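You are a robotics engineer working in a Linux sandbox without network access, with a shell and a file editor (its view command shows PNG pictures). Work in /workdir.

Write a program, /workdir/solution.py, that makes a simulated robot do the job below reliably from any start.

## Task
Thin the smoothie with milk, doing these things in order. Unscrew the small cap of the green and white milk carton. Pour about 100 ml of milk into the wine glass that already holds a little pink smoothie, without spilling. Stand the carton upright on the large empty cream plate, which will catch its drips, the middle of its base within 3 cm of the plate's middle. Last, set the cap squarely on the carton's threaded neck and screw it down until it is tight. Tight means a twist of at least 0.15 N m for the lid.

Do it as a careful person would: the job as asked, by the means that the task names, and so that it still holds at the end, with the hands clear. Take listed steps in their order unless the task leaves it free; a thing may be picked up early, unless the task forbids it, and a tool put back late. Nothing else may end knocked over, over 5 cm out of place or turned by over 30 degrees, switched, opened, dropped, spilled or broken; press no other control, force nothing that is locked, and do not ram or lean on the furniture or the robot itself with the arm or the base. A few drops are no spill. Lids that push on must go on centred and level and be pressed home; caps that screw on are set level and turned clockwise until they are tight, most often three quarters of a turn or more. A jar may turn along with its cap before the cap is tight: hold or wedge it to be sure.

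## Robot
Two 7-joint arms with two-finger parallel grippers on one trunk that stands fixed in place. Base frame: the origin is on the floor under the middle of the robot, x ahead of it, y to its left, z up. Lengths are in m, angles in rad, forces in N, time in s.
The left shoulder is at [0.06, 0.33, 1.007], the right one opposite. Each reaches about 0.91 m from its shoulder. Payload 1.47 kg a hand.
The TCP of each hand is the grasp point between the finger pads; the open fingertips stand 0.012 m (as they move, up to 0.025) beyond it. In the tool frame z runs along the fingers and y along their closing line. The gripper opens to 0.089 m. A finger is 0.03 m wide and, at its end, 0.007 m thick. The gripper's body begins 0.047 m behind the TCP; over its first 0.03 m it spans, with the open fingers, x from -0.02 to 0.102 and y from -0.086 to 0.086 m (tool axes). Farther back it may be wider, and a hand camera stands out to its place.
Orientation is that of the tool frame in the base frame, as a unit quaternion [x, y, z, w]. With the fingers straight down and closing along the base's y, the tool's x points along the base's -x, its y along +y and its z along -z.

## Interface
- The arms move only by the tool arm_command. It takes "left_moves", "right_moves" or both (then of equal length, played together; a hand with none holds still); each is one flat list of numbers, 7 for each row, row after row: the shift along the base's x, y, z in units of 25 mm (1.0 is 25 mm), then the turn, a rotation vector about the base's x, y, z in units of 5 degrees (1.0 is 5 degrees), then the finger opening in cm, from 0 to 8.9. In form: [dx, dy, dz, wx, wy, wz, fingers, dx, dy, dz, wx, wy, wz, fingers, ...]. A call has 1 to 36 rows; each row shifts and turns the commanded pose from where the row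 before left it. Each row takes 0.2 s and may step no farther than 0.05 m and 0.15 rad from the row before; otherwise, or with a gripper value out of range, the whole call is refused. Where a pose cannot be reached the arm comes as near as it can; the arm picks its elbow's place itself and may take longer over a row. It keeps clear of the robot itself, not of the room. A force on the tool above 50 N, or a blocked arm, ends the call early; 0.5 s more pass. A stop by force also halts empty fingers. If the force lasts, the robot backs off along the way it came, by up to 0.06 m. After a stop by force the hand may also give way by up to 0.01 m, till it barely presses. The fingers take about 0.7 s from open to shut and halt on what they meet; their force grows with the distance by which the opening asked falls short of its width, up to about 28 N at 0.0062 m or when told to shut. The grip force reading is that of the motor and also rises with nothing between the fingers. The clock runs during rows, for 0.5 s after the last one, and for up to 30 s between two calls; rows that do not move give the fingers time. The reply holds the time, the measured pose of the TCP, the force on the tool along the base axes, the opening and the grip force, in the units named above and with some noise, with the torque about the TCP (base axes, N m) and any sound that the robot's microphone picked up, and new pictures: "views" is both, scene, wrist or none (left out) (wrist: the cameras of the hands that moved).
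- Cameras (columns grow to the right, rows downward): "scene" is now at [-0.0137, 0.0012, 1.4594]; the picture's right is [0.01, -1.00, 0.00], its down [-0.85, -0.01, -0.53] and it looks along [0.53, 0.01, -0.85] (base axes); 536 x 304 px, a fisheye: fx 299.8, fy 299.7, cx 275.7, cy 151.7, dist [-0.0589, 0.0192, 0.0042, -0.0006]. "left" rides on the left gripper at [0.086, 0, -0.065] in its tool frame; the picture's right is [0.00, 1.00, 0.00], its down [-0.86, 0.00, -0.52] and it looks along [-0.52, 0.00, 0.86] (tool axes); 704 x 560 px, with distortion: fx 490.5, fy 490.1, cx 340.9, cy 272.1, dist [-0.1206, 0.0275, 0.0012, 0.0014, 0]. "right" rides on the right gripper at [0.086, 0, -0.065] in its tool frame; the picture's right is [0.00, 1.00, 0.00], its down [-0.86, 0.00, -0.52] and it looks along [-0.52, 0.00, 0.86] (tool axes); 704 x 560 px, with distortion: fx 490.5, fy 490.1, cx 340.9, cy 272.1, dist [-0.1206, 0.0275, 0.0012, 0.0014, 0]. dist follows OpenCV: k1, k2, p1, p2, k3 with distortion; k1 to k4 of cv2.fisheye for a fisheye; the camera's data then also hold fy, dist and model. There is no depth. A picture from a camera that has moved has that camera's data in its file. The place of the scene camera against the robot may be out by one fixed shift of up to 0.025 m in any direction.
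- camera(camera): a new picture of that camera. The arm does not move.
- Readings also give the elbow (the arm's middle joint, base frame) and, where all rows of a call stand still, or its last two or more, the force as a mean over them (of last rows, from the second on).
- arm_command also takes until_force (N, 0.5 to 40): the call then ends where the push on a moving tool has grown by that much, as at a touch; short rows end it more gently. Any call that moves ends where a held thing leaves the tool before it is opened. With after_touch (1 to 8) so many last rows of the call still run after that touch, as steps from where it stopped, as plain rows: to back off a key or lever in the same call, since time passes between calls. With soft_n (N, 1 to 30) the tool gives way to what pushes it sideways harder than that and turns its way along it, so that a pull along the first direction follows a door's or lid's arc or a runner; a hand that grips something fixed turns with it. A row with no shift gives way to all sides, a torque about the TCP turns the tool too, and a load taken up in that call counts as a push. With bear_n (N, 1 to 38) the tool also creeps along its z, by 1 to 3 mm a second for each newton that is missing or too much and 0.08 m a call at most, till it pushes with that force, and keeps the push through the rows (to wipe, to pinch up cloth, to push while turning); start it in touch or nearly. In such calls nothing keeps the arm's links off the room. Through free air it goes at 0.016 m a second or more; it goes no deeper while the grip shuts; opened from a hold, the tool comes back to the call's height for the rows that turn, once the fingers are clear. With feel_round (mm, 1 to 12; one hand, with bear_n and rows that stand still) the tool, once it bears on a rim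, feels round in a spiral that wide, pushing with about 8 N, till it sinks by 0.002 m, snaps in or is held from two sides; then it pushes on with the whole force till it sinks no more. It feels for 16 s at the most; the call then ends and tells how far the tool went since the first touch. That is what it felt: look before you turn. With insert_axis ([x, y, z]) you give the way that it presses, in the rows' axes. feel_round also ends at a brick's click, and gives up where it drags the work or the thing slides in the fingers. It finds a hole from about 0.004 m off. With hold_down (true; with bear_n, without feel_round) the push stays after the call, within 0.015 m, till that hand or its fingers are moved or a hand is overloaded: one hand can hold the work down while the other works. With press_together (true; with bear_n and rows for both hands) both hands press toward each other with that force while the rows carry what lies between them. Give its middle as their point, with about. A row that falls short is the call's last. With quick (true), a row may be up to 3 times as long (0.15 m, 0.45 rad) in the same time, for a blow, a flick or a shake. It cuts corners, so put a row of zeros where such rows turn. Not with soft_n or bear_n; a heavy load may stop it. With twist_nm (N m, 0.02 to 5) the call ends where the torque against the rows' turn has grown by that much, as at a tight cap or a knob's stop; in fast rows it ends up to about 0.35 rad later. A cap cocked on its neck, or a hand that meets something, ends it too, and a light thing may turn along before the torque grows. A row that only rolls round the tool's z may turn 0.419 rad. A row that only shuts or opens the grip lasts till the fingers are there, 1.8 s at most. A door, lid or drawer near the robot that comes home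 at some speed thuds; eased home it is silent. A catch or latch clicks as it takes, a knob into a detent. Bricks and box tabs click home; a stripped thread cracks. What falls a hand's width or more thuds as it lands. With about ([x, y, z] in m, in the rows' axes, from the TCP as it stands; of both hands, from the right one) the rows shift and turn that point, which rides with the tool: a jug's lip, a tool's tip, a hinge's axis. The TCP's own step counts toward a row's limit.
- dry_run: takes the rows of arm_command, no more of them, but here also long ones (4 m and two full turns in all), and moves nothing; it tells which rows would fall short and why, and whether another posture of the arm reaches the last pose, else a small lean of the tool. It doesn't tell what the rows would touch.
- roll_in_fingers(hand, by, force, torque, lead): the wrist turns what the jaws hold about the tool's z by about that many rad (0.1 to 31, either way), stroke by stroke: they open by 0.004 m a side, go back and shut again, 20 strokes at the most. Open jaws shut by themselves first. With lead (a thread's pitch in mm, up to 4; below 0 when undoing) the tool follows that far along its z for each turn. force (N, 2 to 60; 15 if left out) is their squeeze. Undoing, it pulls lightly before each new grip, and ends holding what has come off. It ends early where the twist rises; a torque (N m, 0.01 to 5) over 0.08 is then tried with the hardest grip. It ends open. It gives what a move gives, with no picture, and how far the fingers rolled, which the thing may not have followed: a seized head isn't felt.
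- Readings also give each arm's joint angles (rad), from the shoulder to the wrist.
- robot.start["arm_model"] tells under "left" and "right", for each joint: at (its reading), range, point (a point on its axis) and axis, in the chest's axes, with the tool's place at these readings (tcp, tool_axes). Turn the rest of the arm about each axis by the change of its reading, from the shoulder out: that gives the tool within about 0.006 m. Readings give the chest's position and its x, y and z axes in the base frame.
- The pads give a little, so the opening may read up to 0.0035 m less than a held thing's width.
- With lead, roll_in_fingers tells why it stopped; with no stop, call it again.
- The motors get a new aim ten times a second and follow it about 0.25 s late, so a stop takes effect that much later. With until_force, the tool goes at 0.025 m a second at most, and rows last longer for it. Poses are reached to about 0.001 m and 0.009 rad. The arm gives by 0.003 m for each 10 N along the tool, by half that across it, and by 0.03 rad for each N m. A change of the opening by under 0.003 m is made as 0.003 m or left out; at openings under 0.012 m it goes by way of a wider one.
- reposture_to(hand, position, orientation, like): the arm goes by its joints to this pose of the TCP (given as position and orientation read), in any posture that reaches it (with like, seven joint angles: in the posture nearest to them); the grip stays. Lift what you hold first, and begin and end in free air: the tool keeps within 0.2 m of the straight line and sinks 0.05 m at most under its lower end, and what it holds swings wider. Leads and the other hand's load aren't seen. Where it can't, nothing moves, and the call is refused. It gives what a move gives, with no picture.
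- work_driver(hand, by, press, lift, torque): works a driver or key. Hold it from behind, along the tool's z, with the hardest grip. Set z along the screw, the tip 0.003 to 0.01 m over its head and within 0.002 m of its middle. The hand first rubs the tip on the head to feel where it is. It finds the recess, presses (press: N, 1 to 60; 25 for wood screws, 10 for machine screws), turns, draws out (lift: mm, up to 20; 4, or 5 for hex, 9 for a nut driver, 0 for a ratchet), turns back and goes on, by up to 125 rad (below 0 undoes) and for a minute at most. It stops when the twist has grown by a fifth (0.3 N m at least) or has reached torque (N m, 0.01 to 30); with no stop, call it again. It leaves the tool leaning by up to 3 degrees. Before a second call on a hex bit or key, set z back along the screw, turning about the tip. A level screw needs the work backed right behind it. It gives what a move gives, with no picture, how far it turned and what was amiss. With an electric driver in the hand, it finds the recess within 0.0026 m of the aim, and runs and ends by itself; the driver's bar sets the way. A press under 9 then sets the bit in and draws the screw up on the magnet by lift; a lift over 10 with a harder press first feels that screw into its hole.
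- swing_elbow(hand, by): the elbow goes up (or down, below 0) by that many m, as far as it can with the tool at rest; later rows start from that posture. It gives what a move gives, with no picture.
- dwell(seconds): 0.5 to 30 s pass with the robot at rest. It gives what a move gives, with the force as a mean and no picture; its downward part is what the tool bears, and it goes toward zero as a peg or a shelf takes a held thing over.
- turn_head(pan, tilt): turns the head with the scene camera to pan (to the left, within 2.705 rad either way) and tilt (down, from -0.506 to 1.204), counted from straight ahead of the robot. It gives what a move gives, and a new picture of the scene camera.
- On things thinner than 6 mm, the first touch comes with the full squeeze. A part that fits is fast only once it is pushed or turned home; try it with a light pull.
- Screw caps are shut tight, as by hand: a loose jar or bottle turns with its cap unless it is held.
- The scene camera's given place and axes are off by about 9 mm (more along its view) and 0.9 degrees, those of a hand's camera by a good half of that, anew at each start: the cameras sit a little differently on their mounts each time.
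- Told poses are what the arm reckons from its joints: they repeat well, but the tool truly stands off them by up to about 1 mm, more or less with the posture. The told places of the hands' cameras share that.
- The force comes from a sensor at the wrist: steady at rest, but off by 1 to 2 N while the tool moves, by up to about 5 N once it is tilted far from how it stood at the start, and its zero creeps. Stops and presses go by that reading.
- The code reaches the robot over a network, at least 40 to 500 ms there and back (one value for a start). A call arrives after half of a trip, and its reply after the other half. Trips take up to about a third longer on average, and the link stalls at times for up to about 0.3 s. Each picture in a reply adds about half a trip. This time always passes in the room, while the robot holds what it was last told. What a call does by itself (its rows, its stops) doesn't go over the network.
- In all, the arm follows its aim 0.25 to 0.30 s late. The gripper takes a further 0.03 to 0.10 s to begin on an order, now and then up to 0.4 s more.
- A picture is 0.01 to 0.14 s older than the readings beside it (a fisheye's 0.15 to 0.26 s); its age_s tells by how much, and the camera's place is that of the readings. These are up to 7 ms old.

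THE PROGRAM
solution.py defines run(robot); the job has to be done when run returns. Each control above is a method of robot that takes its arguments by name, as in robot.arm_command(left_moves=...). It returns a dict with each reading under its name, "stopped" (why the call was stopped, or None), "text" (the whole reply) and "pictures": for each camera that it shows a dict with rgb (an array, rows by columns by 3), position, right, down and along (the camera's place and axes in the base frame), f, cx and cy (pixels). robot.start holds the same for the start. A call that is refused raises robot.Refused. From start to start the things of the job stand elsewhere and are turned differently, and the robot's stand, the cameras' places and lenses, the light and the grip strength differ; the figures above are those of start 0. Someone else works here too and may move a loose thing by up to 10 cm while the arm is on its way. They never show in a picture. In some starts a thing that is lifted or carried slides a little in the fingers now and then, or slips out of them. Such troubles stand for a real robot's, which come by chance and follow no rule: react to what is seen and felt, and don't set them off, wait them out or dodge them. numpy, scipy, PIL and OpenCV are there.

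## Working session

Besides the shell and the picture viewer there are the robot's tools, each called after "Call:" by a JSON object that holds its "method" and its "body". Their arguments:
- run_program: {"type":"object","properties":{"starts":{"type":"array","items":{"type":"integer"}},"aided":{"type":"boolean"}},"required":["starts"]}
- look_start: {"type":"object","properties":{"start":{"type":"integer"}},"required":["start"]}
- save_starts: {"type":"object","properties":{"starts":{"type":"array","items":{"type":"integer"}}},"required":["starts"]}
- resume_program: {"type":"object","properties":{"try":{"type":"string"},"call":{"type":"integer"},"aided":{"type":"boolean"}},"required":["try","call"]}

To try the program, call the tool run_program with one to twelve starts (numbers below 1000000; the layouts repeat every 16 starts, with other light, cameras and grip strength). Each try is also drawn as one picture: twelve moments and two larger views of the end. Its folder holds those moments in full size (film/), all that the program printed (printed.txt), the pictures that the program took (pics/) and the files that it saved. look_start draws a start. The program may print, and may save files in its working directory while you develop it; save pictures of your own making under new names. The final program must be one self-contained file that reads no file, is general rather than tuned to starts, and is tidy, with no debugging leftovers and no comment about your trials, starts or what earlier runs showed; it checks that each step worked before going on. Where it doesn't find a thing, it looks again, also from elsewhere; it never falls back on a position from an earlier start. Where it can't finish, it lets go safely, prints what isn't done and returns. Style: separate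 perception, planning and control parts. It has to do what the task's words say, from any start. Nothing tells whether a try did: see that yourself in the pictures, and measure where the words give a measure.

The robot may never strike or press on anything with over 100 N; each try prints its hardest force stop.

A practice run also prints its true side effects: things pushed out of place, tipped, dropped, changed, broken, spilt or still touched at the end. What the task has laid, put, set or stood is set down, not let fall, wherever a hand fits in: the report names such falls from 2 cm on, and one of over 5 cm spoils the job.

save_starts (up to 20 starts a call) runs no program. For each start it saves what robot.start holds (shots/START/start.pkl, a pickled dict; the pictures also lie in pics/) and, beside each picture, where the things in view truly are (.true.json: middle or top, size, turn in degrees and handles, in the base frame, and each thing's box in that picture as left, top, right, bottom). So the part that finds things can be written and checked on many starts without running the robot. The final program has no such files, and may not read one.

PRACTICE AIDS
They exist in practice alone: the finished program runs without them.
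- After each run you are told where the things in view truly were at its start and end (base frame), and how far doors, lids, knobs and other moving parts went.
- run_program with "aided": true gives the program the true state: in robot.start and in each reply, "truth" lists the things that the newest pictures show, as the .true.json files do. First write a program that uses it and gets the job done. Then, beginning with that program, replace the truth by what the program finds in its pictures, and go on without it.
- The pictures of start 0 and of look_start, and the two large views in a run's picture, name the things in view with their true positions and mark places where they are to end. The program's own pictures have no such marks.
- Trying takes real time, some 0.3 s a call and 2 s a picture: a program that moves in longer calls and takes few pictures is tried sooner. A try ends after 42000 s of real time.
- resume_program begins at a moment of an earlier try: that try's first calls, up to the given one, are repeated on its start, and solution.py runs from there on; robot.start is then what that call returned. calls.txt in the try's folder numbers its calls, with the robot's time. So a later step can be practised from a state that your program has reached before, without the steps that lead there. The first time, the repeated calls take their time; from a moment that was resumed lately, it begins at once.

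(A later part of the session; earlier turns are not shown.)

```bash
cd /workdir && sed -n 420,860p solution.py
```

```text
    """The long and the short edges of the green top, and the flange. A grip narrows the top."""
    flange, yaw, width = numbers[:3], numbers[3], numbers[4]
    return [Outline(*edge_pair(flange - 0.0012 * UP, yaw + np.pi / 2, width / 2, 0.039, 20), "greenness"),
            Outline(*edge_pair(flange - 0.0025 * UP, yaw, CARTON_LENGTH / 2 + 0.001, 0.025, 16),
                    "greenness", side=(-1.0, 0.0)),
            Outline.circle(flange, FLANGE_RADIUS, "paleness", side=(-0.3, 1.0), least_step=8.0)]


def fit_carton(views, carton, slack=0.008, height_spread=0.004, calibrate=False):
    """The upright carton near the guess, or None. With calibrate the camera learns its seat."""
    numbers, shares, seat = fit_outlines(views, carton_outlines, [*carton.flange, carton.yaw, TOP_WIDTH],
                                         [0.01, 0.01, height_spread, 0.2, 0.0007], slack, calibrate)
    if shares[0] < 0.6 or shares[2] < 0.5:
        return None
    if calibrate:
        views[0].camera.mount_error = seat
    return Carton(numbers[:3], numbers[3])


def find_carton(views, floor):
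    """The carton that stands upright at this level: a green rectangle with a white ring in it."""
    green = TopView(views, "green", floor + CARTON_HEIGHT)
    yaws, scores = np.arange(0, np.pi, 10 * DEGREE), []
    for yaw in yaws:
        beyond = np.maximum(np.abs(STENCIL @ level_dir(yaw)) - CARTON_LENGTH / 2,
                            np.abs(STENCIL @ level_dir(yaw + np.pi / 2)) - CARTON_WIDTH / 2)
        scores.append(green.mean(beyond < 0) - green.mean((beyond > 0) & (beyond < 0.02), unseen=0.5))
    best = np.argmax(scores, axis=0).ravel()
    candidates = [Carton(green.cells[i], yaws[best[i]]) for i in green.peaks(np.max(scores, axis=0), 0.35)]
    fits = first_confirmed(candidates, views, lambda view, carton: fit_carton(view, carton, 0.012))
    return Carton(np.mean([fit.flange for fit in fits], axis=0), fits[0].yaw) if fits else None


def calibrate_on_carton(views, table):
    """Learns how a camera sits from its views of the carton from all sides; gives the carton."""
    found = [(view, single) for view in views if (single := find_carton([view], table))]
    if len(found) < 3:
        return None
    views, singles = zip(*found)
    marks = np.vstack([ring(0.04, 4), np.zeros(3)])
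    seen = [view.project(single.flange + marks) for view, single in zip(views, singles)]
    guess = np.r_[at_height(singles[0].flange, table + CARTON_HEIGHT), np.zeros(6)]
    spread = np.r_[0.02, 0.02, 0.004, MOUNT_SPREAD]

    def cost(x):
        return np.r_[np.ravel([view.project(x[:3] + marks, x[3:]) for view in views] - np.array(seen)) / 2,
                     (x - guess) / spread]

    x = least_squares(cost, guess, x_scale=spread).x
    camera = views[0].camera
    before, camera.mount_error = camera.mount_error, x[3:]
    carton = fit_carton(views, Carton(x[:3], singles[0].yaw), 0.003, calibrate=True)
    if carton is None:
        camera.mount_error = before
    return carton


def fit_plate(views, plate, least_share=0.6):
    """The middle of the plate's rim near the guess, or None."""
    numbers, shares, _ = fit_outlines(
        views, lambda x: [Outline.circle(x, PLATE_RADIUS, "paleness", n=90, least_step=12.0)],
        plate, [0.02, 0.02, 0.003], 0.015)
    inside = views[0].share("cream", numbers + ring(0.85 * PLATE_RADIUS))
    return numbers if min(shares[0], inside) > least_share else None


def find_plate(views, table):
    """The large empty plate: a cream disc with bare wood round it."""
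    cream, wood = (TopView(views, name, table + PLATE_RIM) for name in ("cream", "wood"))
    score = cream.mean(band(0, PLATE_RADIUS)) * wood.mean(band(PLATE_RADIUS, PLATE_RADIUS + 0.02))
    fits = first_confirmed(cream.cells[cream.peaks(score, 0.3)], views, fit_plate)
    return np.mean(fits, axis=0) if fits else None


def bowl_radius(height):
    return np.interp(height, BOWL_HEIGHTS, BOWL_RADII)


def bowl_volume(low, high):
    """What the glass holds between two heights above the table."""
    return float(np.pi * np.mean(bowl_radius(np.linspace(low, high, 30)) ** 2) * (high - low) * 1e6)


def fit_pool(views, pool, table):
    """The middle of the smoothie's surface near the guess, or None."""
    numbers, shares, _ = fit_outlines(
        views, lambda x: [Outline.circle(x, bowl_radius(x[2] - table), "pinkness", n=64, least_step=6.0)],
        pool, [0.02, 0.02, 0.004], 0.012)
    inner = numbers + np.vstack([ring(radius, 24) for radius in (0.008, 0.015, 0.022)])
    pink, seen = views[0].shows("pink", inner)
    return numbers if shares[0] > 0.45 and seen.mean() > 0.6 and pink[seen].mean() > 0.6 else None


def find_pool(views, table, height=POOL_GUESS):
    """The smoothie in the wine glass: a small, evenly pink disc well above the table."""
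    pink = TopView(views, "pink", table + height)
    score = pink.mean(band(0, 0.028)) - pink.mean(band(0.036, 0.052), unseen=0.5)
    fits = first_confirmed(pink.cells[pink.peaks(score, 0.3)], views,
                           lambda view, pool: fit_pool(view, pool, table))
    return np.mean(fits, axis=0) if fits else None


def read_level(view, pool, table):
    """The height of the surface in the glass, which has not sunk below the pool's; or None."""
    heights = pool[2] + np.arange(-0.004, 0.03, 0.00025)
    steps = []
    for z in heights:
        edge = Outline.circle(at_height(pool, z), bowl_radius(z - table), "blueness", n=96, side=(0.6, 1.0))
        pixels, normals = (part[edge.on_side(view.origin)] for part in edge.across(view))
        steps.append(np.median(view.sample("blueness", pixels - 1.5 * normals)
                               - view.sample("blueness", pixels + 1.5 * normals)))
    steps = ndimage.gaussian_filter1d(steps, 2)
    return heights[steps.argmax()] if steps.max() > 6 else None


def bare_table(views, table, carton, plate):
    """For each cell of the grid, how far it is from all but bare table, the carton and the plate."""
    wood = TopView(views, "wood", table)
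    bare = wood.has > 0.5
    for place, radius in ((carton.flange, 0.085), (plate, PLATE_RADIUS + 0.025)):
        bare |= np.linalg.norm((wood.cells - place)[:, :2], axis=1).reshape(bare.shape) < radius
    bare = ~ndimage.binary_opening(~bare, np.ones((3, 3)))
    return ndimage.distance_transform_edt(np.pad(bare, 1))[1:-1, 1:-1] * CELL


def cap_lift(view, carton):
    """How far the cap's lower rim stands above the flange, or None if it is not seen there."""
    carton = fit_carton([view], carton)
    if carton is None:
        return None
    numbers, shares, _ = fit_outlines(
        [view], lambda x: [Outline.circle(x, CAP_RADIUS, "greenness", n=72, side=(0.2, 1.0))],
        carton.flange + (CAP_CLEARANCE + 0.002) * UP, [0.0001, 0.0001, 0.004], 0.004)
    return numbers[2] - carton.flange[2] if shares[0] > 0.6 else None


class Hold:
    """How the carton sits in the side grip; the print on its near face tells when it slides."""

    LONG_SLIDE = np.array([-0.06, 0.0, 0.0])     # reckoned with when the print has slid out of sight

    def __init__(self, view, carton):
        self.view = view
        self.first_flange = view.tool_axes.T @ (carton.flange - view.tool_position)
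        self.shift, self.pitch, self.lost = np.zeros(3), 0.0, False
        pixels, features = self.marks(view)
        forward = view.tool_axes[:, 2]
        face = view.on_plane(pixels, carton.flange - CARTON_LENGTH / 2 * forward, forward)
        face = (face - view.tool_position) @ view.tool_axes
        on_carton = np.abs(face[:, 1] - self.first_flange[1]) < CARTON_WIDTH / 2 - 0.002
        self.face, self.features = face[on_carton], features[on_carton]

    @staticmethod
    def marks(view):
        grey = cv2.normalize(view.rgb[..., 1], None, 0, 255, cv2.NORM_MINMAX).astype(np.uint8)
        points, features = cv2.SIFT_create(800, contrastThreshold=0.02).detectAndCompute(grey, None)
        if features is None:
            return np.zeros((0, 2)), np.zeros((0, 128), np.float32)
        return np.array([point.pt for point in points]), features

    def slide_in(self, view):
        """The shift and the pitch since the grip was taken, or None if the print is not seen."""
        pixels, features = self.marks(view)
        if min(len(pixels), len(self.face)) < 12:
            return None
        matches = cv2.BFMatcher(crossCheck=True).match(self.features, features)
        face, pixels = self.face[[m.queryIdx for m in matches]], pixels[[m.trainIdx for m in matches]]

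        def misses(x):
            moved = face @ turn([0, x[3], 0]).T + x[:3]
            return self.view.project(self.view.tool_position + moved @ self.view.tool_axes.T) - pixels

        starts = [np.r_[shift, 0] for shift in lattice(0.001 * np.arange(-80, 9), [0], 0.002 * np.arange(-6, 13))]
        x = max(starts, key=lambda x: np.sum(1 / (1 + misses(x) ** 2 @ [0.005, 0.005])))
        for softness in (15, 4):
            fit = least_squares(lambda x: np.r_[misses(x).ravel(), x[3] / 0.02], x, x_scale=[0.001] * 3 + [0.02],
                                bounds=([-0.09, -0.01, -0.03, -0.3], [0.02, 0.01, 0.04, 0.3]),
                                loss="cauchy", f_scale=softness)
            x = fit.x
        agreeing = pixels[np.linalg.norm(misses(x), axis=1) < 6]
        return x if len(np.unique(agreeing // 8, axis=0)) >= 12 and not fit.active_mask.any() else None

    def follow(self, view):
        slide = self.slide_in(view)
        self.lost = slide is None
        self.shift, self.pitch = (self.LONG_SLIDE, 0.0) if self.lost else (slide[:3], slide[3])

    @property
    def flange(self):
        """The flange's middle in the tool frame."""
        return turn([0, self.pitch, 0]) @ self.first_flange + self.shift

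    @property
    def base(self):
        """The middle of the carton's base in the tool frame."""
        return self.flange - turn([0, self.pitch, 0]) @ [CARTON_HEIGHT, 0, 0]

    @property
    def lip(self):
        """Where the milk leaves the neck when the hand is rolled to the left, in the tool frame."""
        return self.flange + [NECK_HEIGHT, -BORE_RADIUS, 0]

    @property
    def stands(self):
        """Whether the carton is seen upright, and at the height at which it was gripped."""
        return not self.lost and abs(self.shift[0]) < 0.007 and abs(self.pitch) < 4 * DEGREE

    @property
    def sound(self):
        """Whether the carton still sits about as it was gripped."""
        return not self.lost and np.linalg.norm(self.shift) < 0.016 and abs(self.pitch) < 7 * DEGREE


# ---------------------------------------------------------------------------
# Planning
# ---------------------------------------------------------------------------

Pose = namedtuple("Pose", "position axes joints")

SIDE_POSTURE = np.array([-0.4, 0.9, 1.8, 2.6, -2.1, 2.2, 2.1])   # right arm, fingers level
SIDE_SLANT = 38 * DEGREE                     # the level hand points this far right of its arm's line
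SIDE_GRIP = np.array([0.103, 0.0, 0.013])    # the flange in the tool frame, in the side grip
TOP_GRIP = -0.018                            # the TCP above the flange, in the top grip
CAP_GRIP = 0.0295                            # the TCP above the flange, with the cap screwed down
HOVER = 0.085                                # the TCP above the flange, for a close look
LOW_CARRY = 0.06                             # the open carton's base above the table, on its way
HANDY_SPOT = np.array([0.47, -0.11])         # where both arms work at their ease


class Trouble(Exception):
    """A step of the job did not work."""


def easiest(hand, options):
    """Of options (position, axes, cost) with the fingers downward, the one that suits the arm best."""
    arm, best, least = hand.arm, None, np.inf
    sense = np.sign(arm.axes[0, 2])
    for p, R, cost in sorted(options, key=lambda option: option[2]):
        if cost >= least:
            break
        twist = np.clip(wrap(heading_of(R[:, 0]) - arm.azimuth(p)), -2.6, 2.6)
        q = arm.solve(p, R, np.array([sense * arm.azimuth(p), 0.3, 0, 1.4, 0, 1.4, -sense * twist]))
        if q is None or arm.margin(q) < 0.08 or q[3] < 0.6:
            continue
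        cost += 4 * max(0, 0.45 - arm.margin(q)) + 2 * max(0, 0.9 - q[3]) + 0.1 * np.abs(q - hand.joints).max()
        if cost < least:
            best, least = Pose(p, R, q), cost
    if best is None:
        raise Trouble(f"the {hand.name} arm cannot reach where it has to go")
    return best


def down_pose(hand, p, headings):
    return easiest(hand, [(p, tool_down(heading), 0.0) for heading in headings])


def resting_pose(hand):
    """High up and to the arm's own side, out of the other arm's way."""
    p = hand.arm.shoulder + [0.26, 0.05 * np.sign(hand.arm.shoulder[1]), 0.24]
    return down_pose(hand, p, hand.arm.azimuth(p) + np.array([-2.0, 0.0, 2.0]))


def survey_pose(hand, ahead, lean):
    p = np.array([ahead, 0.55 * hand.arm.shoulder[1], hand.arm.shoulder[2] + 0.23])
    return easiest(hand, [(p, turn([0, -lean, 0]) @ tool_down(np.pi), 0.0)])


def viewpoint(hand, target, distance, elevation, bearing, leeway=30 * DEGREE):
    """A pose from which the camera sees the target in the part of its picture that is free."""
    options = []
    for aside, lower, roll in lattice([-1, -0.5, 0, 0.5, 1], [0, 1, 2], [-1, -0.5, 0, 0.5, 1]):
        rise = elevation * (1 - 0.12 * lower)
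        sight = -np.cos(rise) * level_dir(bearing + aside * leeway) - np.sin(rise) * UP
        y = turn(sight * roll * 50 * DEGREE) @ unit(np.cross(UP, sight))
        z = turn(y * (CAMERA_SLANT - 12 * DEGREE)) @ sight
        R = np.column_stack([np.cross(y, z), y, z])
        options.append((target - distance * sight - R @ CAMERA_PLACE, R,
                        0.4 * abs(aside) + 0.4 * lower + 0.4 * abs(roll)))
    return easiest(hand, options)


def calibration_poses(hand, flange):
    """Looks at the carton's top from three sides, and once with the hand leaning."""
    p, azimuth = flange + HOVER * UP, hand.arm.azimuth(flange)
    middle = tool_down(azimuth - 40 * DEGREE)
    for R in (tool_down(azimuth - 135 * DEGREE), turn(25 * DEGREE * middle[:, 1]) @ middle,
              tool_down(azimuth + 60 * DEGREE), middle):
        yield easiest(hand, [(p, R, 0.0)])


def side_heading(hand, place):
    return hand.arm.azimuth(place) - SIDE_SLANT


def side_grip(camera):
    """The flange's place in the tool frame, far enough out for this camera to see the carton's print."""
    lens = CAMERA_PLACE[2] + camera.mount_error[1:3] @ [-np.sin(CAMERA_SLANT), np.cos(CAMERA_SLANT)]
    return at_height(SIDE_GRIP, max(SIDE_GRIP[2], lens + CAMERA_NEAR + CARTON_LENGTH / 2))


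def side_pose(hand, p, heading):
    q = hand.arm.solve(p, tool_level(heading), SIDE_POSTURE)
    if q is None:
        raise Trouble("the right arm cannot reach the carton from the side")
    return Pose(p, tool_level(heading), q)


def clearance_at(clearance, points):
    """The values of a map of the grid at these points."""
    cells = (np.atleast_2d(points)[:, :2] - [GRID_X[0], GRID_Y[0]]) / CELL
    return ndimage.map_coordinates(clearance, cells.T, order=0)


def free_spot(clearance, table, near, margin, limits):
    """A place on the bare table, near a wished one; limits lists places with a least and a greatest distance."""
    spots = lattice(np.arange(0.42, 0.55, 0.005), np.arange(-0.2, 0.3, 0.005), [table])

    def away(place):
        return np.linalg.norm(spots[:, :2] - place[:2], axis=1)

    room = np.min([clearance_at(clearance, spots) - margin,
                   *(np.minimum(away(place) - least, most - away(place)) for place, least, most in limits)], axis=0)
    best = np.argmax(20 * np.minimum(room, 0) + 1.5 * np.minimum(room, 0.02) - away(near))
    if room[best] < -0.025:
        raise Trouble("there is no free place on the table")
    return spots[best]


def work_spot(left, right, clearance, table, plate, pool):
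    """Where both hands can work on the carton without the arms meeting."""
    return free_spot(clearance, table, HANDY_SPOT, 0.07,
                     [(left.arm.shoulder, 0.35, 0.64), (right.arm.shoulder, 0.445, 0.70),
                      (plate, PLATE_RADIUS + 0.06, np.inf), (pool, 0.15, np.inf)])


def cap_spot(left, clearance, table, plate, pool, carton):
    """Where the left hand can lay the cap down."""
    return free_spot(clearance, table, HANDY_SPOT * [1, -1], 0.05,
                     [(left.arm.shoulder, 0.3, 0.6), (plate, PLATE_RADIUS + 0.04, np.inf),
                      (pool, 0.16, np.inf), (carton.flange, 0.17, np.inf)])


def carrying_lift(clearance, start, goal, pool, low=LOW_CARRY):
    """How high the carton's base has to go between two places: low, or above the glasses."""
    way = np.linspace(start, goal, 30)
    open_way = way[np.minimum(*(np.linalg.norm((way - end)[:, :2], axis=1) for end in (start, goal))) > 0.11]
    ends = min(level_distance(start, pool), level_distance(goal, pool))
    past_glass = min(level_distance(point, pool) for point in way) < min(0.13, ends - 0.01)
    blocked = len(open_way) > 0 and clearance_at(clearance, open_way).min() < 0.03
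    return GLASS_RIM + 0.02 if past_glass or blocked else low


def stages(clearance, start, plate):
    """Places on the way to the plate at which the carton is checked, and may be set down."""
    distance = level_distance(start, plate)
    places = [plate + (start - plate) * rest / distance for rest in (0.33, 0.17) if rest < distance - 0.06]
    return [place for place in places if clearance_at(clearance, place)[0] > 0.05]


def way_to_glass(clearance, start, first_heading, pool, heading, tilt, table):
    """The level hand's poses from the work spot to above the glass: it tilts in place, then climbs."""
    R = tool_level(heading, tilt)
    goal = at_height(pool - R @ SIDE_GRIP, table + GLASS_RIM + 0.075)
    ramp = np.clip(level_distance(start, pool) - 0.19, 0, 0.12)
    shares = np.linspace(ramp / max(level_distance(start, goal), 0.2), 0, 5)
    share = next((s for s in shares if clearance_at(clearance, start + s * (goal - start))[0] > 0.06), 0.0)
    return [(start, tool_level(first_heading, tilt)),
            (at_height(start + share * (goal - start), table + 0.245),
             tool_level(first_heading + share * wrap(heading - first_heading), tilt)),
            (goal, R)]


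def pouring_heading(hand, clearance, pool):
    """The heading of the level hand at the glass: within reach, with bare table under the carton."""
    best, least = None, np.inf
    for slant in np.arange(32, 57, 4) * DEGREE:
        heading = hand.arm.azimuth(pool) - slant
        R = tool_level(heading, np.pi / 2)
        tcp = at_height(pool, pool[2] + 0.12) - R @ SIDE_GRIP
        q = hand.arm.solve(tcp, R, np.array([0.15, 1.1, 0.9, 1.4, -2.5, 1.2, 0.8]))
        if q is None or q[3] < 0.6:
            continue
        under = tcp + lattice([-0.09, -0.045, 0], [0], [-0.05, 0, 0.05]) @ R.T
        cost = (abs(slant - 48 * DEGREE) + 3 * max(0, 1.0 - q[3])
                + 10 * np.mean(np.maximum(0.04 - clearance_at(clearance, under), 0)))
        if cost < least:
            best, least = heading, cost
    if best is None:
        raise Trouble("the glass stands too far away to pour into")
    return best


def capacity(tilt):
    """How much the open carton holds when it is tilted this far."""
    from_top = np.linspace(0, CARTON_HEIGHT - 0.002, 200)
    depth = np.clip(CARTON_WIDTH / 2 - BORE_RADIUS + from_top / np.tan(tilt), 0, CARTON_WIDTH)
    return CARTON_LENGTH * from_top[-1] * depth.mean() * 1e6


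def brim_tilt(milk):
    """The tilt at which this much milk comes up to the lip."""
    tilts = np.arange(130, 40, -0.5) * DEGREE
    return float(np.interp(milk, [capacity(tilt) for tilt in tilts], tilts))


def lip_place(pool, table, heading, tilt):
    """Over the middle of the glass, as low as the carton's flank clears the rim."""
    above = 0.030 + 0.04 * max(0.0, 1 / np.tan(tilt))
    return at_height(pool, table + GLASS_RIM + above) - 0.008 * level_dir(heading + np.pi / 2)


def tilt_step(tilt, flow, missing):
    """How much farther to tilt for a thin stream that eases off toward the end."""
    wished = np.clip(missing / 5, 3.0, 8.0)
    per_degree = capacity(tilt) - capacity(tilt + DEGREE)
    step = np.clip(0.3 + 0.2 * (wished - flow), 0, 1.3) * np.clip(28 / per_degree, 1, 2.5)
    return min(step, max(0.4, 0.5 * missing / per_degree)) * DEGREE


def eased(rows):
    """Shares of a way that takes this many rows at full speed, with a gentle start and end."""
    n = 1
    while True:
        weights = np.minimum(1, np.minimum(np.arange(1, n + 1), np.arange(n, 0, -1)) / 3)
        if weights.sum() >= rows:
            return np.cumsum(weights) / weights.sum()
        n += 1


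# ---------------------------------------------------------------------------
# Control: the hands
# ---------------------------------------------------------------------------


def floats(values):
    return [float(v) for v in values]


class Link:
    """The robot, and the newest readings that it has sent."""
```

```bash
cd /workdir && sed -n 860,1240p solution.py
```

```text
    def __init__(self, robot):
        self.robot = robot
        self.readings = dict(robot.start)

    def call(self, control, **arguments):
        try:
            reply = getattr(self.robot, control)(**arguments)
        except self.robot.Refused as refusal:
            raise Trouble(f"the robot refused {control}: {refusal}") from None
        self.readings.update(reply)
        return reply


class Hand:
    """One arm with its gripper and its camera."""

    def __init__(self, link, name):
        start = link.readings
        self.link, self.name = link, name
        self.arm = Kinematics(start["arm_model"][name], np.array(start["chest position"]), start["chest axes"])
        self.camera = Camera()
        self.asked_gap = OPEN

    def reading(self, what):
        return self.link.readings[f"{self.name}_{what}"]

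    @property
    def position(self):
        return np.array(self.reading("position"))

    @property
    def axes(self):
        return Rotation.from_quat(self.reading("orientation")).as_matrix()

    @property
    def joints(self):
        return np.array(self.reading("joint angles"))

    @property
    def gap(self):
        return self.reading("finger_gap")

    @property
    def lift_force(self):
        return self.reading("ft_force")[2]

    def in_base(self, point):
        return self.position + self.axes @ point

    def view_in(self, reply):
        return View(reply["pictures"][self.name], self.camera, self.position, self.axes, self.gap)

    def look(self):
        return self.view_in(self.link.call("camera", camera=self.name))

    def rows(self, poses):
        rows, (p0, R0) = [], (self.position, self.axes)
        for p, R in poses:
            rows.append(floats([*(p - p0) / 0.025, *rotvec_of(R @ R0.T) / (5 * DEGREE), self.asked_gap * 100]))
            p0, R0 = p, R
        return rows

    def play(self, poses, **options):
        """Runs through the poses, a row for each; gives why the rows were stopped, or None."""
        rows = self.rows(poses)
        for first in range(0, len(rows), 36):
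            flat = [v for row in rows[first:first + 36] for v in row]
            reply = self.link.call("arm_command", **{f"{self.name}_moves": flat}, **options)
            if reply["stopped"]:
                return reply["stopped"]
        return None

    def can_reach(self, poses):
        flat = [v for row in self.rows(poses) for v in row]
        return "every row is in reach" in self.link.call("dry_run", **{f"{self.name}_moves": flat})["text"]

    def expect(self, p, R, stopped, about=np.zeros(3)):
        off = np.linalg.norm(self.in_base(about) - p) > 0.008 or np.linalg.norm(rotvec_of(R @ self.axes.T)) > 0.05
        if stopped or off:
            raise Trouble(f"the {self.name} hand did not get to its place ({stopped or 'it fell short'})")

    def go(self, p, R=None, speed=0.2, spin=0.7, about=np.zeros(3), **options):
        """Takes a point of the tool (the TCP if none is given) straight to p."""
        p0, R0 = self.in_base(about), self.axes
        R = R0 if R is None else R
        w = rotvec_of(R @ R0.T)
        angle = np.linalg.norm(w)
        length = np.linalg.norm(p - p0) + angle * np.linalg.norm(about)
        if not length < 1.0:
            raise Trouble(f"the {self.name} hand's way is too long")
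        poses = [(p0 + s * (p - p0) - turn(s * w) @ R0 @ about, turn(s * w) @ R0)
                 for s in eased(max(length / speed, angle / spin) / ROW_TIME)]
        self.expect(p, R, self.play(poses, **options), about)

    def rise_to(self, z, **options):
        if self.position[2] < z - 0.002:
            self.go(at_height(self.position, z), **options)

    def head_for(self, pose, speed=0.235):
        """Goes straight toward a pose, turning the way round that the wrist's range allows."""
        p0, q0 = self.position, self.joints

        def axes_at(share):
            return self.arm.forward(q0 + share * (pose.joints - q0))[1]

        angle = 20 * max(np.linalg.norm(rotvec_of(axes_at(s + 0.05) @ axes_at(s).T)) for s in np.arange(0, 1, 0.05))
        shares = eased(max(np.linalg.norm(pose.position - p0) / (speed * ROW_TIME), angle / 0.14))
        return self.play([(p0 + s * (pose.position - p0), axes_at(s)) for s in shares])

    def travel(self, pose, **options):
        self.expect(pose.position, pose.axes, self.head_for(pose, **options))

    def look_from(self, pose):
        """A view from a pose, or from as near to it as the arm gets."""
        stopped = self.head_for(pose)
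        if stopped:
            raise Trouble(f"the {self.name} hand did not get to its place ({stopped})")
        return self.look()

    def repose(self, pose):
        """Goes to a pose by the joints, into another posture of the arm."""
        self.link.call("reposture_to", hand=self.name, position=floats(pose.position), like=floats(pose.joints),
                       orientation=floats(Rotation.from_matrix(pose.axes).as_quat()))
        self.expect(pose.position, pose.axes, None)

    def touch_down(self, way, beyond=0.012):
        """Sinks till something bears the hand, slowly near the end of the expected way."""
        expected, R = self.position - way * UP, self.axes
        free_force, last_stop = self.lift_force, np.inf
        while self.position[2] > expected[2] - beyond + 0.002:
            z = self.position[2]
            slow_from = min(z, expected[2] + 0.006) if last_stop == np.inf else z
            heights = np.r_[np.arange(z, slow_from, -0.003)[1:], np.arange(slow_from, expected[2] - beyond, -0.001)]
            if not self.play([(at_height(expected, height), R) for height in heights], until_force=2.5):
                break
            if self.lift_force - free_force > 1.5 or last_stop - self.position[2] < 0.0015:
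                return
            last_stop = self.position[2]
        raise Trouble(f"the {self.name} hand felt nothing under it")

    def stay(self, rows=1, **options):
        return self.play([(self.position, self.axes)] * rows, **options)

    def set_fingers(self, gap):
        self.asked_gap = gap
        self.stay()

    def roll(self, **arguments):
        """Turns what the jaws hold; gives why that ended."""
        return self.link.call("roll_in_fingers", hand=self.name, **arguments)["stopped"] or ""


# ---------------------------------------------------------------------------
# Control: the job
# ---------------------------------------------------------------------------

CARTON_SQUEEZE = 0.054       # opening asked for a gentle grip on the carton
CAP_SQUEEZE = 0.013          # and for a firm one on the cap
ROUND_CARTON = 0.075         # opening that passes round the carton
ROUND_CAP = 0.045            # and round the cap
GUIDING_CAP = 0.031          # opening that lets the cap slide, but not tip
LOOSE_CAP = 0.0035           # how much higher a cap sits before it is screwed down
TIGHT = 0.25                 # twist on the cap, in N m
DRIBBLE = 3.0                # milk that still arrives when the carton is tilted back


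def attempt(step, recover, tries=4):
    """Runs a step; after a setback it recovers and tries again."""
    for number in range(tries):
        try:
            if number > 0:
                recover()
            return step()
        except Trouble as trouble:
            if number == tries - 1:
                raise
            print(f"Trying again: {trouble}.")


class Job:
    """The steps of the job, and what is known of the things on the table."""

    def __init__(self, robot):
        self.link = Link(robot)
        self.left, self.right = Hand(self.link, "left"), Hand(self.link, "right")
        self.table = TABLE_GUESS
        self.carton = self.plate = self.pool = None
        self.clearance = self.spot = None
        self.hold = None             # the right hand's side grip on the carton
        self.lifted = False          # whether the right hand bears the carton
        self.way_back = []           # its poses between the work spot and the glass
        self.cap_off = False         # whether the left hand has taken the cap off the neck
        self.milk = None             # in the carton before the pour
        self.first_level = None      # in the glass before the pour
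        self.poured = 0.0

    # Looking

    def survey(self):
        """Finds the carton, the plate and the glass, and maps the bare table."""
        hands = self.left, self.right
        views = [hand.view_in(self.link.robot.start) for hand in hands]
        for ahead, lean in ((0.38, 0.15), (0.46, 0.45), (0.36, -0.15), (None, None)):
            things = [find(views, self.table) for find in (find_carton, find_plate, find_pool)]
            if all(thing is not None for thing in things):
                break
            if ahead is None:
                names = [name for name, thing in zip(("carton", "plate", "glass"), things) if thing is None]
                raise Trouble(f"the {' and the '.join(names)} could not be found")
            for hand in hands:
                views.append(hand.look_from(survey_pose(hand, ahead, lean)))
        self.carton, self.plate, self.pool = things
        self.clearance = bare_table(views, self.table, self.carton, self.plate)
        self.left.travel(resting_pose(self.left))

    def seek(self, hand, name, find, near):
        """Looks for a thing from high up, from several sides of where it was last seen."""
        target = at_height(near, self.table + 0.08)
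        outward = np.sign(hand.arm.shoulder[1])
        hand.rise_to(self.table + CARTON_HEIGHT + HOVER)
        for aside in (-50, -95, 0, 45):
            bearing = hand.arm.azimuth(target) + np.pi + outward * aside * DEGREE
            try:
                view = hand.look_from(viewpoint(hand, target, 0.48, 65 * DEGREE, bearing))
            except Trouble:
                continue
            found = find([view], self.table)
            if found is not None:
                return found
        raise Trouble(f"the {name} could not be found again")

    def calibrate(self, hand):
        """Measures the carton from all sides, which also tells how the hand's camera sits."""
        hand.rise_to(self.carton.flange[2] + HOVER)
        views = [hand.look_from(pose) for pose in calibration_poses(hand, self.carton.flange)]
        self.expect_carton(calibrate_on_carton(views, self.table), 0.03)

    def expect_carton(self, seen, leeway):
        """Takes note of where the carton is seen, which has to be near where it was."""
        if seen is None:
            raise Trouble("the carton is not seen where it was")
        turned = wrap(seen.yaw - self.carton.yaw, np.pi)
        if level_distance(seen.flange, self.carton.flange) > leeway or abs(turned) > 0.2:
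            raise Trouble("the carton is not where it was")
        self.carton = Carton(seen.flange, self.carton.yaw + turned)

    # Taking hold of the carton

    def take_carton(self):
        self.spot = work_spot(self.left, self.right, self.clearance, self.table, self.plate, self.pool)
        self.hover_over_carton()
        self.move_to_spot()
        self.grip_from_side()

    def hover_over_carton(self):
        for _ in range(5):
            aim = self.carton
            self.right.travel(down_pose(self.right, aim.flange + HOVER * UP, [aim.yaw, aim.yaw + np.pi]))
            seen = find_carton([self.right.look()], self.table)
            self.carton = seen or self.seek(self.right, "carton", find_carton, aim.flange)
            if seen and level_distance(seen.flange, aim.flange) < 0.02 and abs(wrap(seen.yaw - aim.yaw, np.pi)) < 0.15:
                return
        raise Trouble("the right hand could not line up with the carton")

    @property
    def grips_carton(self):
        return CARTON_SQUEEZE + 0.002 < self.right.gap < CARTON_WIDTH + 0.003

    def squeeze_carton(self):
        self.right.set_fingers(CARTON_SQUEEZE)
        if not self.grips_carton:
            raise Trouble("the fingers did not close on the carton's sides")

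    def move_to_spot(self):
        """Takes the carton by its top, weighs it, and stands it ready for the side grip."""
        hand, flange = self.right, at_height(self.carton.flange, self.table + CARTON_HEIGHT)
        heading = heading_of(hand.axes[:, 0])
        hand.go(flange + 0.03 * UP, tool_down(heading + wrap(self.carton.yaw - heading, np.pi)), speed=0.12)
        try:
            hand.go(flange + TOP_GRIP * UP, until_force=5.0)
        except Trouble:
            self.calibrate(hand)
            raise
        free_force, grip_height = hand.lift_force, hand.position[2]
        self.squeeze_carton()
        self.lifted = True
        hand.go(hand.position + 0.035 * UP, speed=0.06)
        weight = free_force - hand.lift_force
        if weight < EMPTY_WEIGHT + 0.8 * WANTED * MILK_WEIGHT:
            raise Trouble("the carton did not come up with the hand")
        self.milk = (weight - EMPTY_WEIGHT) / MILK_WEIGHT
        lift = carrying_lift(self.clearance, flange, self.spot, self.pool, 0.035)
        hand.rise_to(grip_height + lift, speed=0.12)
        heading = side_heading(hand, self.spot)
        hand.travel(down_pose(hand, at_height(self.spot, grip_height + lift), [heading, heading + np.pi]), speed=0.13)
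        self.carton = Carton(self.spot + CARTON_HEIGHT * UP, heading)
        hand.touch_down(lift)
        self.lifted = False
        hand.set_fingers(OPEN)

    def grip_from_side(self):
        hand = self.right
        self.calibrate(hand)
        flange, yaw = self.carton
        behind = flange - 0.105 * level_dir(yaw)
        hand.rise_to(flange[2] + 0.19)
        hand.repose(side_pose(hand, behind + 0.165 * UP, yaw))
        hand.go(behind + 0.10 * UP)
        self.expect_carton(find_carton([hand.look()], self.table), 0.02)
        hand.go(behind - SIDE_GRIP[0] * UP)
        self.calibrate(self.left)
        hand.go(self.carton.flange - 0.08 * level_dir(self.carton.yaw), tool_level(self.carton.yaw), about=SIDE_GRIP)
        self.close_on_carton()

    def close_on_carton(self):
        """Takes the side grip, with the left camera looking down on the carton."""
        hand = self.right
        hand.go(self.carton.flange, tool_level(self.carton.yaw), about=side_grip(hand.camera), until_force=3.0)
        self.squeeze_carton()
        self.expect_carton(fit_carton([self.left.look()], self.carton), 0.008)
        self.hold = Hold(hand.look(), self.carton)

    def clear_off(self):
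        """Leaves the carton standing and takes both hands back up, fingers downward."""
        hand = self.right
        self.left.rise_to(self.table + CARTON_HEIGHT + HOVER)
        self.left.travel(resting_pose(self.left))
        self.release_carton()
        if hand.axes[2, 2] > -0.5:
            heading = side_heading(hand, self.spot)
            hand.go(self.spot - 0.105 * level_dir(heading) + 0.36 * UP, tool_level(heading))
            hand.repose(resting_pose(hand))

    def release_carton(self):
        hand = self.right
        if self.lifted and self.grips_carton:
            if self.hold:
                self.back_to_spot()
                self.set_down(self.table)
            else:
                hand.touch_down(hand.position[2] - (self.table + CARTON_HEIGHT + TOP_GRIP))
        self.lifted, self.hold = False, None
        hand.set_fingers(OPEN)
        if hand.position[2] < self.table + CARTON_HEIGHT + 0.05:
            hand.go(hand.position - 0.03 * hand.axes[:, 2], speed=0.08)
        hand.rise_to(self.table + CARTON_HEIGHT + 0.11)

    # The cap

    @property
    def grips_cap(self):
        return abs(self.left.gap - 2 * CAP_RADIUS) < 0.003

    def open_carton(self):
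        self.feel_top()
        self.table = self.carton.flange[2] - CARTON_HEIGHT
        self.unscrew(0.0)

    def feel_top(self):
        """Feels the height of the carton's top with the left fingertips, on both sides of the cap."""
        hand, flange = self.left, self.carton.flange
        hand.set_fingers(ROUND_CAP)
        hand.travel(down_pose(hand, flange + 0.045 * UP, self.carton.yaw + np.array([-0.5, 0.5]) * np.pi))
        hand.touch_down(0.045 - finger_reach(ROUND_CAP))
        felt = at_height(flange, hand.position[2] - finger_reach(ROUND_CAP) + 0.0015)
        if abs(felt[2] - flange[2]) > 0.006:
            raise Trouble("the fingertips did not meet the carton's top")
        self.carton = self.carton._replace(flange=felt)

    def reach_round_cap(self, raised):
        """Brings the open fingers round the cap, which sits this much higher than when it is tight."""
        hand = self.left
        hand.set_fingers(ROUND_CAP)
        hand.go(self.carton.flange + (CAP_GRIP + raised) * UP, tool_down(heading_of(hand.axes[:, 0])), speed=0.05)

    def unscrew(self, raised):
        hand = self.left
        self.reach_round_cap(raised)
        hand.set_fingers(CAP_SQUEEZE)
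        if not self.grips_cap:
```

```bash
cd /workdir && sed -n 1240,1620p solution.py
```

```text
        if not self.grips_cap:
            raise Trouble("the fingers did not close on the cap")
        if not any("come off" in hand.roll(by=-12, force=30, lead=-THREAD_PITCH * 1000) for _ in range(3)):
            raise Trouble("the cap did not come off")
        self.cap_off = True
        hand.go(hand.position + 0.03 * UP, speed=0.05)
        self.lift_left_hand()
        self.check_cap()

    def lift_left_hand(self):
        self.left.rise_to(self.carton.flange[2] + HOVER)

    def check_cap(self):
        if not self.grips_cap:
            raise Trouble("the cap is not in the hand")

    def leave_cap(self):
        """Opens the left hand where it is, at the neck, and lifts it off."""
        self.cap_off = False
        self.left.set_fingers(ROUND_CAP)
        self.lift_left_hand()

    def look_at_neck(self, twist):
        hand, flange = self.left, self.carton.flange
        return hand.look_from(down_pose(hand, flange + HOVER * UP, [hand.arm.azimuth(flange) + twist]))

    def seat_cap(self):
        """Sets the cap on the neck, and feels round till it has sunk over it."""
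        hand = self.left
        views = [self.look_at_neck(twist * DEGREE) for twist in (-55, 95)]
        self.check_cap()
        self.expect_carton(fit_carton(views, self.carton), 0.02)
        seat, R = self.carton.flange + (CAP_GRIP + LOOSE_CAP) * UP, tool_down(heading_of(hand.axes[:, 0]))
        for along_pads in (0.0, 0.004, -0.004):
            hand.rise_to(seat[2] + 0.013, speed=0.05)
            hand.go(seat + 0.013 * UP + along_pads * R[:, 0], R, speed=0.1)
            hand.touch_down(0.011, beyond=0.017)
            if hand.position[2] < seat[2] - 0.006:
                self.take_cap_by_tips(seat[2])
            hand.stay(bear_n=6, feel_round=4)
            if hand.position[2] < seat[2] + 0.0025:
                return
        raise Trouble("the cap did not go over the neck")

    def take_cap_by_tips(self, height):
        """Lets a cap that has crept up between the pads settle on the neck, and grips it anew."""
        print("The cap slid in the fingers; it is gripped anew.")
        self.left.set_fingers(GUIDING_CAP)
        self.left.rise_to(height, speed=0.03)
        self.left.set_fingers(CAP_SQUEEZE)
        self.check_cap()

    def screw_on(self):
        hand, lead = self.left, THREAD_PITCH * 1000
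        self.seat_cap()
        self.cap_off = False
        hand.roll(by=1.5, force=20, lead=lead, torque=TIGHT)
        self.reach_round_cap(LOOSE_CAP - 0.001)
        tight = any("torque" in hand.roll(by=6, force=20, lead=lead, torque=TIGHT) for _ in range(2))
        self.leave_cap()
        lift = self.cap_lift()
        if not tight or lift > CAP_CLEARANCE + 0.0015:
            raise Trouble("the cap is not screwed down")

    def cap_lift(self):
        """Looks how far above the flange the cap sits, from other sides too if need be."""
        lift = cap_lift(self.left.look(), self.carton)
        for twist in (-55, 50):
            if lift is None:
                lift = cap_lift(self.look_at_neck(twist * DEGREE), self.carton)
        if lift is None:
            raise Trouble("the cap is not seen on the neck")
        return lift

    def take_cap_back(self):
        """Gets the cap off the neck again, to set it on anew."""
        if self.cap_off and self.grips_cap:
            self.lift_left_hand()
        else:
            self.leave_cap()
            self.unscrew(self.cap_lift() - CAP_CLEARANCE)

    def lay_cap_down(self):
        hand = self.left
        spot = cap_spot(hand, self.clearance, self.table, self.plate, self.pool, self.carton)
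        high = max(hand.position[2], self.table + CARTON_HEIGHT + HOVER)
        hand.rise_to(high)
        hand.travel(down_pose(hand, at_height(spot, high), hand.arm.azimuth(spot) + np.array([-1.0, 0.0, 1.0])))
        hand.go(spot + 0.05 * UP)
        hand.touch_down(0.05 - CAP_GRIP + CAP_CLEARANCE)
        hand.set_fingers(ROUND_CAP)
        hand.rise_to(high)

    # Carrying the open carton

    def follow_carton(self):
        self.hold.follow(self.right.look())

    def check_hold(self):
        """Follows the carton's sliding in the fingers; a long slide calls for a new grip."""
        self.follow_carton()
        if not self.hold.sound:
            raise Trouble("the carton slid in the fingers")

    def holding_axes(self, heading, tilt=0.0):
        """The tool's axes with which the held carton hangs upright, or at this tilt."""
        return tool_level(heading, tilt) @ turn([0, -self.hold.pitch, 0])

    def carry(self, place, lift, heading=None):
        """Brings the upright carton's base this far above a place on the table."""
        heading = side_heading(self.right, place) if heading is None else heading
        self.right.go(at_height(place, self.table + lift), self.holding_axes(heading), about=self.hold.base,
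                      speed=0.14, spin=0.6)

    def raise_to(self, lift):
        """Brings the hanging carton straight up, if its base is less than this far above the table."""
        base = self.right.in_base(self.hold.base)
        if base[2] < self.table + lift - 0.006:
            self.carry(base, lift, heading_of(self.right.axes[:, 2]))

    def lift_carton(self):
        """Lifts the standing carton straight up; if it does not come along, it is gripped anew."""
        floor = self.carton.flange[2] - CARTON_HEIGHT
        for _ in range(4):
            self.lifted = True
            self.right.go(self.right.position + (self.table + LOW_CARRY - floor) * UP, speed=0.06)
            self.follow_carton()
            if self.hold.sound:
                return
            print("The carton slid in the fingers; it is gripped anew.")
            self.set_down(floor)
            self.grip_again()
        raise Trouble("the carton keeps slipping")

    def back_to_spot(self):
        """Brings the lifted carton from wherever it is to above the work spot, upright."""
        hand = self.right
        while self.way_back:
            hand.go(*self.way_back[-1], speed=0.14, spin=0.5)
            self.way_back.pop()
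        self.follow_carton()
        base = hand.in_base(self.hold.base)
        if hand.axes[2, 0] < 0.9:
            self.carry(self.spot, LOW_CARRY)
        elif level_distance(base, self.spot) > 0.04:
            lift = carrying_lift(self.clearance, base, self.spot, self.pool)
            self.raise_to(lift)
            self.carry(self.spot, lift)

    def set_down(self, floor):
        """Lowers the carton by feel, and opens the fingers so that it stands by itself."""
        hand = self.right
        self.follow_carton()
        hand.touch_down(max(0.0, hand.in_base(self.hold.base)[2] - floor), beyond=0.07)
        self.lifted = False
        self.carton = Carton(at_height(hand.in_base(self.hold.base), floor + CARTON_HEIGHT),
                             heading_of(hand.axes[:, 2]))
        hand.set_fingers(ROUND_CARTON)

    def grip_again(self):
        """Takes the standing carton as it was first taken, edging up to where the right camera shows it."""
        hand, R = self.right, tool_level(self.carton.yaw)
        if hand.asked_gap != ROUND_CARTON:
            hand.set_fingers(ROUND_CARTON)
        for _ in range(3):
            too_far = max(0.0, (self.carton.flange - hand.position) @ R[:, 2] - self.hold.first_flange[2] - 0.01)
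            hand.go(self.carton.flange - too_far * R[:, 2], R, about=self.hold.first_flange, speed=0.06)
            if not self.locate_in_hand():
                break
            if np.linalg.norm(self.hold.shift) < 0.005:
                self.squeeze_carton()
                self.locate_in_hand()
                return
        self.grip_under_left_camera()

    def locate_in_hand(self):
        """Takes note of the standing carton's place; tells whether the right camera shows it."""
        self.follow_carton()
        if self.hold.stands:
            flange = at_height(self.right.in_base(self.hold.flange), self.carton.flange[2])
            self.carton = self.carton._replace(flange=flange)
        return self.hold.stands

    def grip_under_left_camera(self):
        """The left hand comes over to find the standing carton, and goes back once it is gripped."""
        post = Pose(self.left.position, self.left.axes, self.left.joints)
        floor = self.carton.flange[2] - CARTON_HEIGHT
        self.expect_carton(find_carton([self.look_at_neck(95 * DEGREE)], floor), 0.04)
        self.close_on_carton()
        self.left.head_for(post)

    def rest_carton(self):
        """Stands the carton on the work spot and takes it anew."""
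        if self.lifted:
            self.back_to_spot()
            self.set_down(self.table)
        self.grip_again()

    # Pouring

    def watch_glass(self):
        """Sets the left camera on the glass, from where it can see the level during the pour."""
        for _ in range(4):
            aim, heading = self.pool, pouring_heading(self.right, self.clearance, self.pool)
            view = self.left.look_from(viewpoint(self.left, at_height(aim, self.table + 0.13), 0.32, 38 * DEGREE,
                                                 heading + 135 * DEGREE, 20 * DEGREE))
            seen = self.find_glass([view], self.table)
            self.pool = self.seek(self.left, "glass", self.find_glass, aim) if seen is None else seen
            if seen is not None and level_distance(seen, aim) < 0.03:
                if self.first_level is None:
                    self.first_level = read_level(view, self.pool, self.table) or self.pool[2]
                return heading
        raise Trouble("the glass could not be kept in view")

    def find_glass(self, views, table):
        pool = find_pool(views, table, self.pool[2] - table)
        return pool if pool is not None and level_distance(pool, self.pool) < 0.14 else None

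    def check_glass(self):
        seen = fit_pool([self.left.look()], self.pool, self.table)
        if seen is None or level_distance(seen, self.pool) > 0.006:
            raise Trouble("the glass is not where it was")

    def measure_poured(self):
        """Reads the level in the glass; tells whether it could be read."""
        level = read_level(self.left.look(), self.pool, self.table)
        if level is not None:
            self.pool = at_height(self.pool, level)
            self.poured = bowl_volume(self.first_level - self.table, level - self.table)
        return level is not None

    def tilt_over_glass(self, heading, tilt, **options):
        self.right.go(lip_place(self.pool, self.table, heading, tilt), self.holding_axes(heading, tilt),
                      about=self.hold.lip, **options)

    def pour(self):
        if self.poured > 0.9 * WANTED:
            return
        hand, heading = self.right, self.watch_glass()
        brim = brim_tilt(self.milk - self.poured)
        self.lift_carton()
        for pose in way_to_glass(self.clearance, hand.position, heading_of(hand.axes[:, 2]), self.pool, heading,
                                 min(70 * DEGREE, brim - 20 * DEGREE), self.table):
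            hand.go(*pose, speed=0.14, spin=0.5)
            self.way_back.append(pose)
            self.check_hold()
        self.check_glass()
        self.tilt_over_glass(heading, brim - 8 * DEGREE, speed=0.08, spin=0.3)
        self.check_hold()
        self.check_glass()
        tilt = brim - 2 * DEGREE
        for _ in range(3):
            tilt = self.let_run(heading, tilt) - 2 * DEGREE
            if self.poured > 0.9 * WANTED:
                return
        raise Trouble(f"only {self.poured:.0f} ml went into the glass")

    def let_run(self, heading, tilt):
        """Tilts step by step till the level in the glass has risen enough; gives the last tilt."""
        self.tilt_over_glass(heading, tilt, speed=0.03, spin=0.1)
        steepest = brim_tilt(max(self.milk - WANTED, 0)) + 8 * DEGREE
        flow, cycle, in_sight = 0.0, 0.0, True
        while in_sight and self.poured + DRIBBLE + flow * cycle / 2 < WANTED and tilt < steepest:
            before, clock = self.poured, self.link.readings["time_s"]
            tilt += tilt_step(tilt, flow, WANTED - self.poured)
            self.tilt_over_glass(heading, tilt, speed=0.05, spin=0.35)
            cycle = max(self.link.readings["time_s"] - clock, 0.5)
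            in_sight = self.measure_poured()
            flow = max(0.0, self.poured - before) / cycle
        self.tilt_over_glass(heading, brim_tilt(self.milk - self.poured) - 6 * DEGREE, speed=0.1, spin=0.6)
        self.right.stay(rows=4)
        if not self.measure_poured():
            raise Trouble("the level in the glass cannot be seen")
        return tilt

    # The plate

    def watch_plate(self):
        for _ in range(4):
            aim = self.plate
            self.left.rise_to(self.table + 0.36)
            view = self.left.look_from(viewpoint(self.left, aim, 0.50, 62 * DEGREE,
                                                 side_heading(self.right, aim) + 100 * DEGREE, 20 * DEGREE))
            seen = fit_plate([view], aim, least_share=0.4)
            seen = find_plate([view], self.table) if seen is None else seen
            self.plate = self.seek(self.left, "plate", find_plate, aim) if seen is None else seen
            if seen is not None and level_distance(seen, aim) < 0.04:
                return
        raise Trouble("the plate could not be kept in view")

    def heading_at(self, place):
        """A heading with which the level hand can stand the carton at a place, and leave it."""
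        headings = side_heading(self.right, place) + np.array([3, 10, -6, 17, 25]) * DEGREE
        for heading in headings:
            R = tool_level(heading)
            tcp = at_height(place, self.table + CARTON_HEIGHT) - R @ SIDE_GRIP
            back = tcp - 0.03 * R[:, 2]
            if self.right.can_reach([(p, R) for p in (tcp + LOW_CARRY * UP, tcp, back, back + 0.2 * UP)]):
                return heading
        return headings[0]

    def stand_on_plate(self):
        if not self.lifted:
            self.lift_carton()
        self.back_to_spot()
        self.watch_plate()
        place = at_height(self.plate, self.table)
        lift, heading = carrying_lift(self.clearance, self.spot, place, self.pool), self.heading_at(place)
        for stop in [*(stages(self.clearance, self.spot, place) if lift == LOW_CARRY else []), place]:
            self.follow_carton()
            if not self.hold.sound:
                print("The carton slid in the fingers; it is gripped anew.")
                self.set_down(self.table)
                self.grip_again()
                self.lift_carton()
            self.raise_to(lift)
            self.carry(stop, lift, heading if stop is place else None)
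        seen = fit_plate([self.left.look()], self.plate, least_share=0.4)
        if seen is None or level_distance(seen, self.plate) > 0.01:
            raise Trouble("the plate is not where it was")
        self.set_down(self.table + PLATE_FLOOR)
        self.grip_again()
        if level_distance(self.carton.flange, self.plate) > 0.018:
            raise Trouble("the carton stands off the plate's middle")

    def finish(self):
        """Takes both hands off, and makes sure that the carton stands in the plate's middle."""
        self.left.rise_to(self.table + 0.40)
        for aside in (100, 140, 70):
            self.left.head_for(viewpoint(self.left, self.plate + 0.06 * UP, 0.46, 68 * DEGREE,
                                         side_heading(self.right, self.plate) + aside * DEGREE, 20 * DEGREE))
            if self.hold:
                self.release_carton()
            view = self.left.look()
            carton, plate = fit_carton([view], self.carton), fit_plate([view], self.plate, least_share=0.4)
            if carton and plate is not None and level_distance(carton.flange, plate) < 0.025:
                return
        raise Trouble("the carton was not seen standing in the middle of the plate")

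    def let_go(self):
        """Sets down whatever the hands hold, and takes them away."""
        if self.carton is None:
            return
        has_cap = self.cap_off and self.grips_cap
        try:
            if not has_cap:
                self.leave_cap()
            self.clear_off()
            if has_cap:
                self.lay_cap_down()
        except Trouble as trouble:
            print(f"Not all could be set down: {trouble}.")

    def steps(self):
        yield "find the things", self.survey
        yield "take hold of the carton", lambda: attempt(self.take_carton, self.clear_off)
        yield "unscrew the cap", lambda: attempt(self.open_carton, self.leave_cap, 3)
        yield "pour the milk", lambda: attempt(self.pour, self.rest_carton, 6)
        yield "stand the carton on the plate", lambda: attempt(self.stand_on_plate, self.rest_carton, 6)
        yield "screw the cap down", lambda: attempt(self.screw_on, self.take_cap_back)
        yield "check the carton with the hands clear", self.finish


def run(robot):
    job = Job(robot)
    steps = list(job.steps())
    for number, (_, step) in enumerate(steps):
        try:
            step()
        except Trouble as trouble:
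            print(f"Stopped: {trouble}. Not done: {', '.join(name for name, _ in steps[number:])}.")
            job.let_go()
            return
    print(f"Done: about {job.poured:.0f} ml poured, the carton stands on the plate, and its cap is tight.")
```

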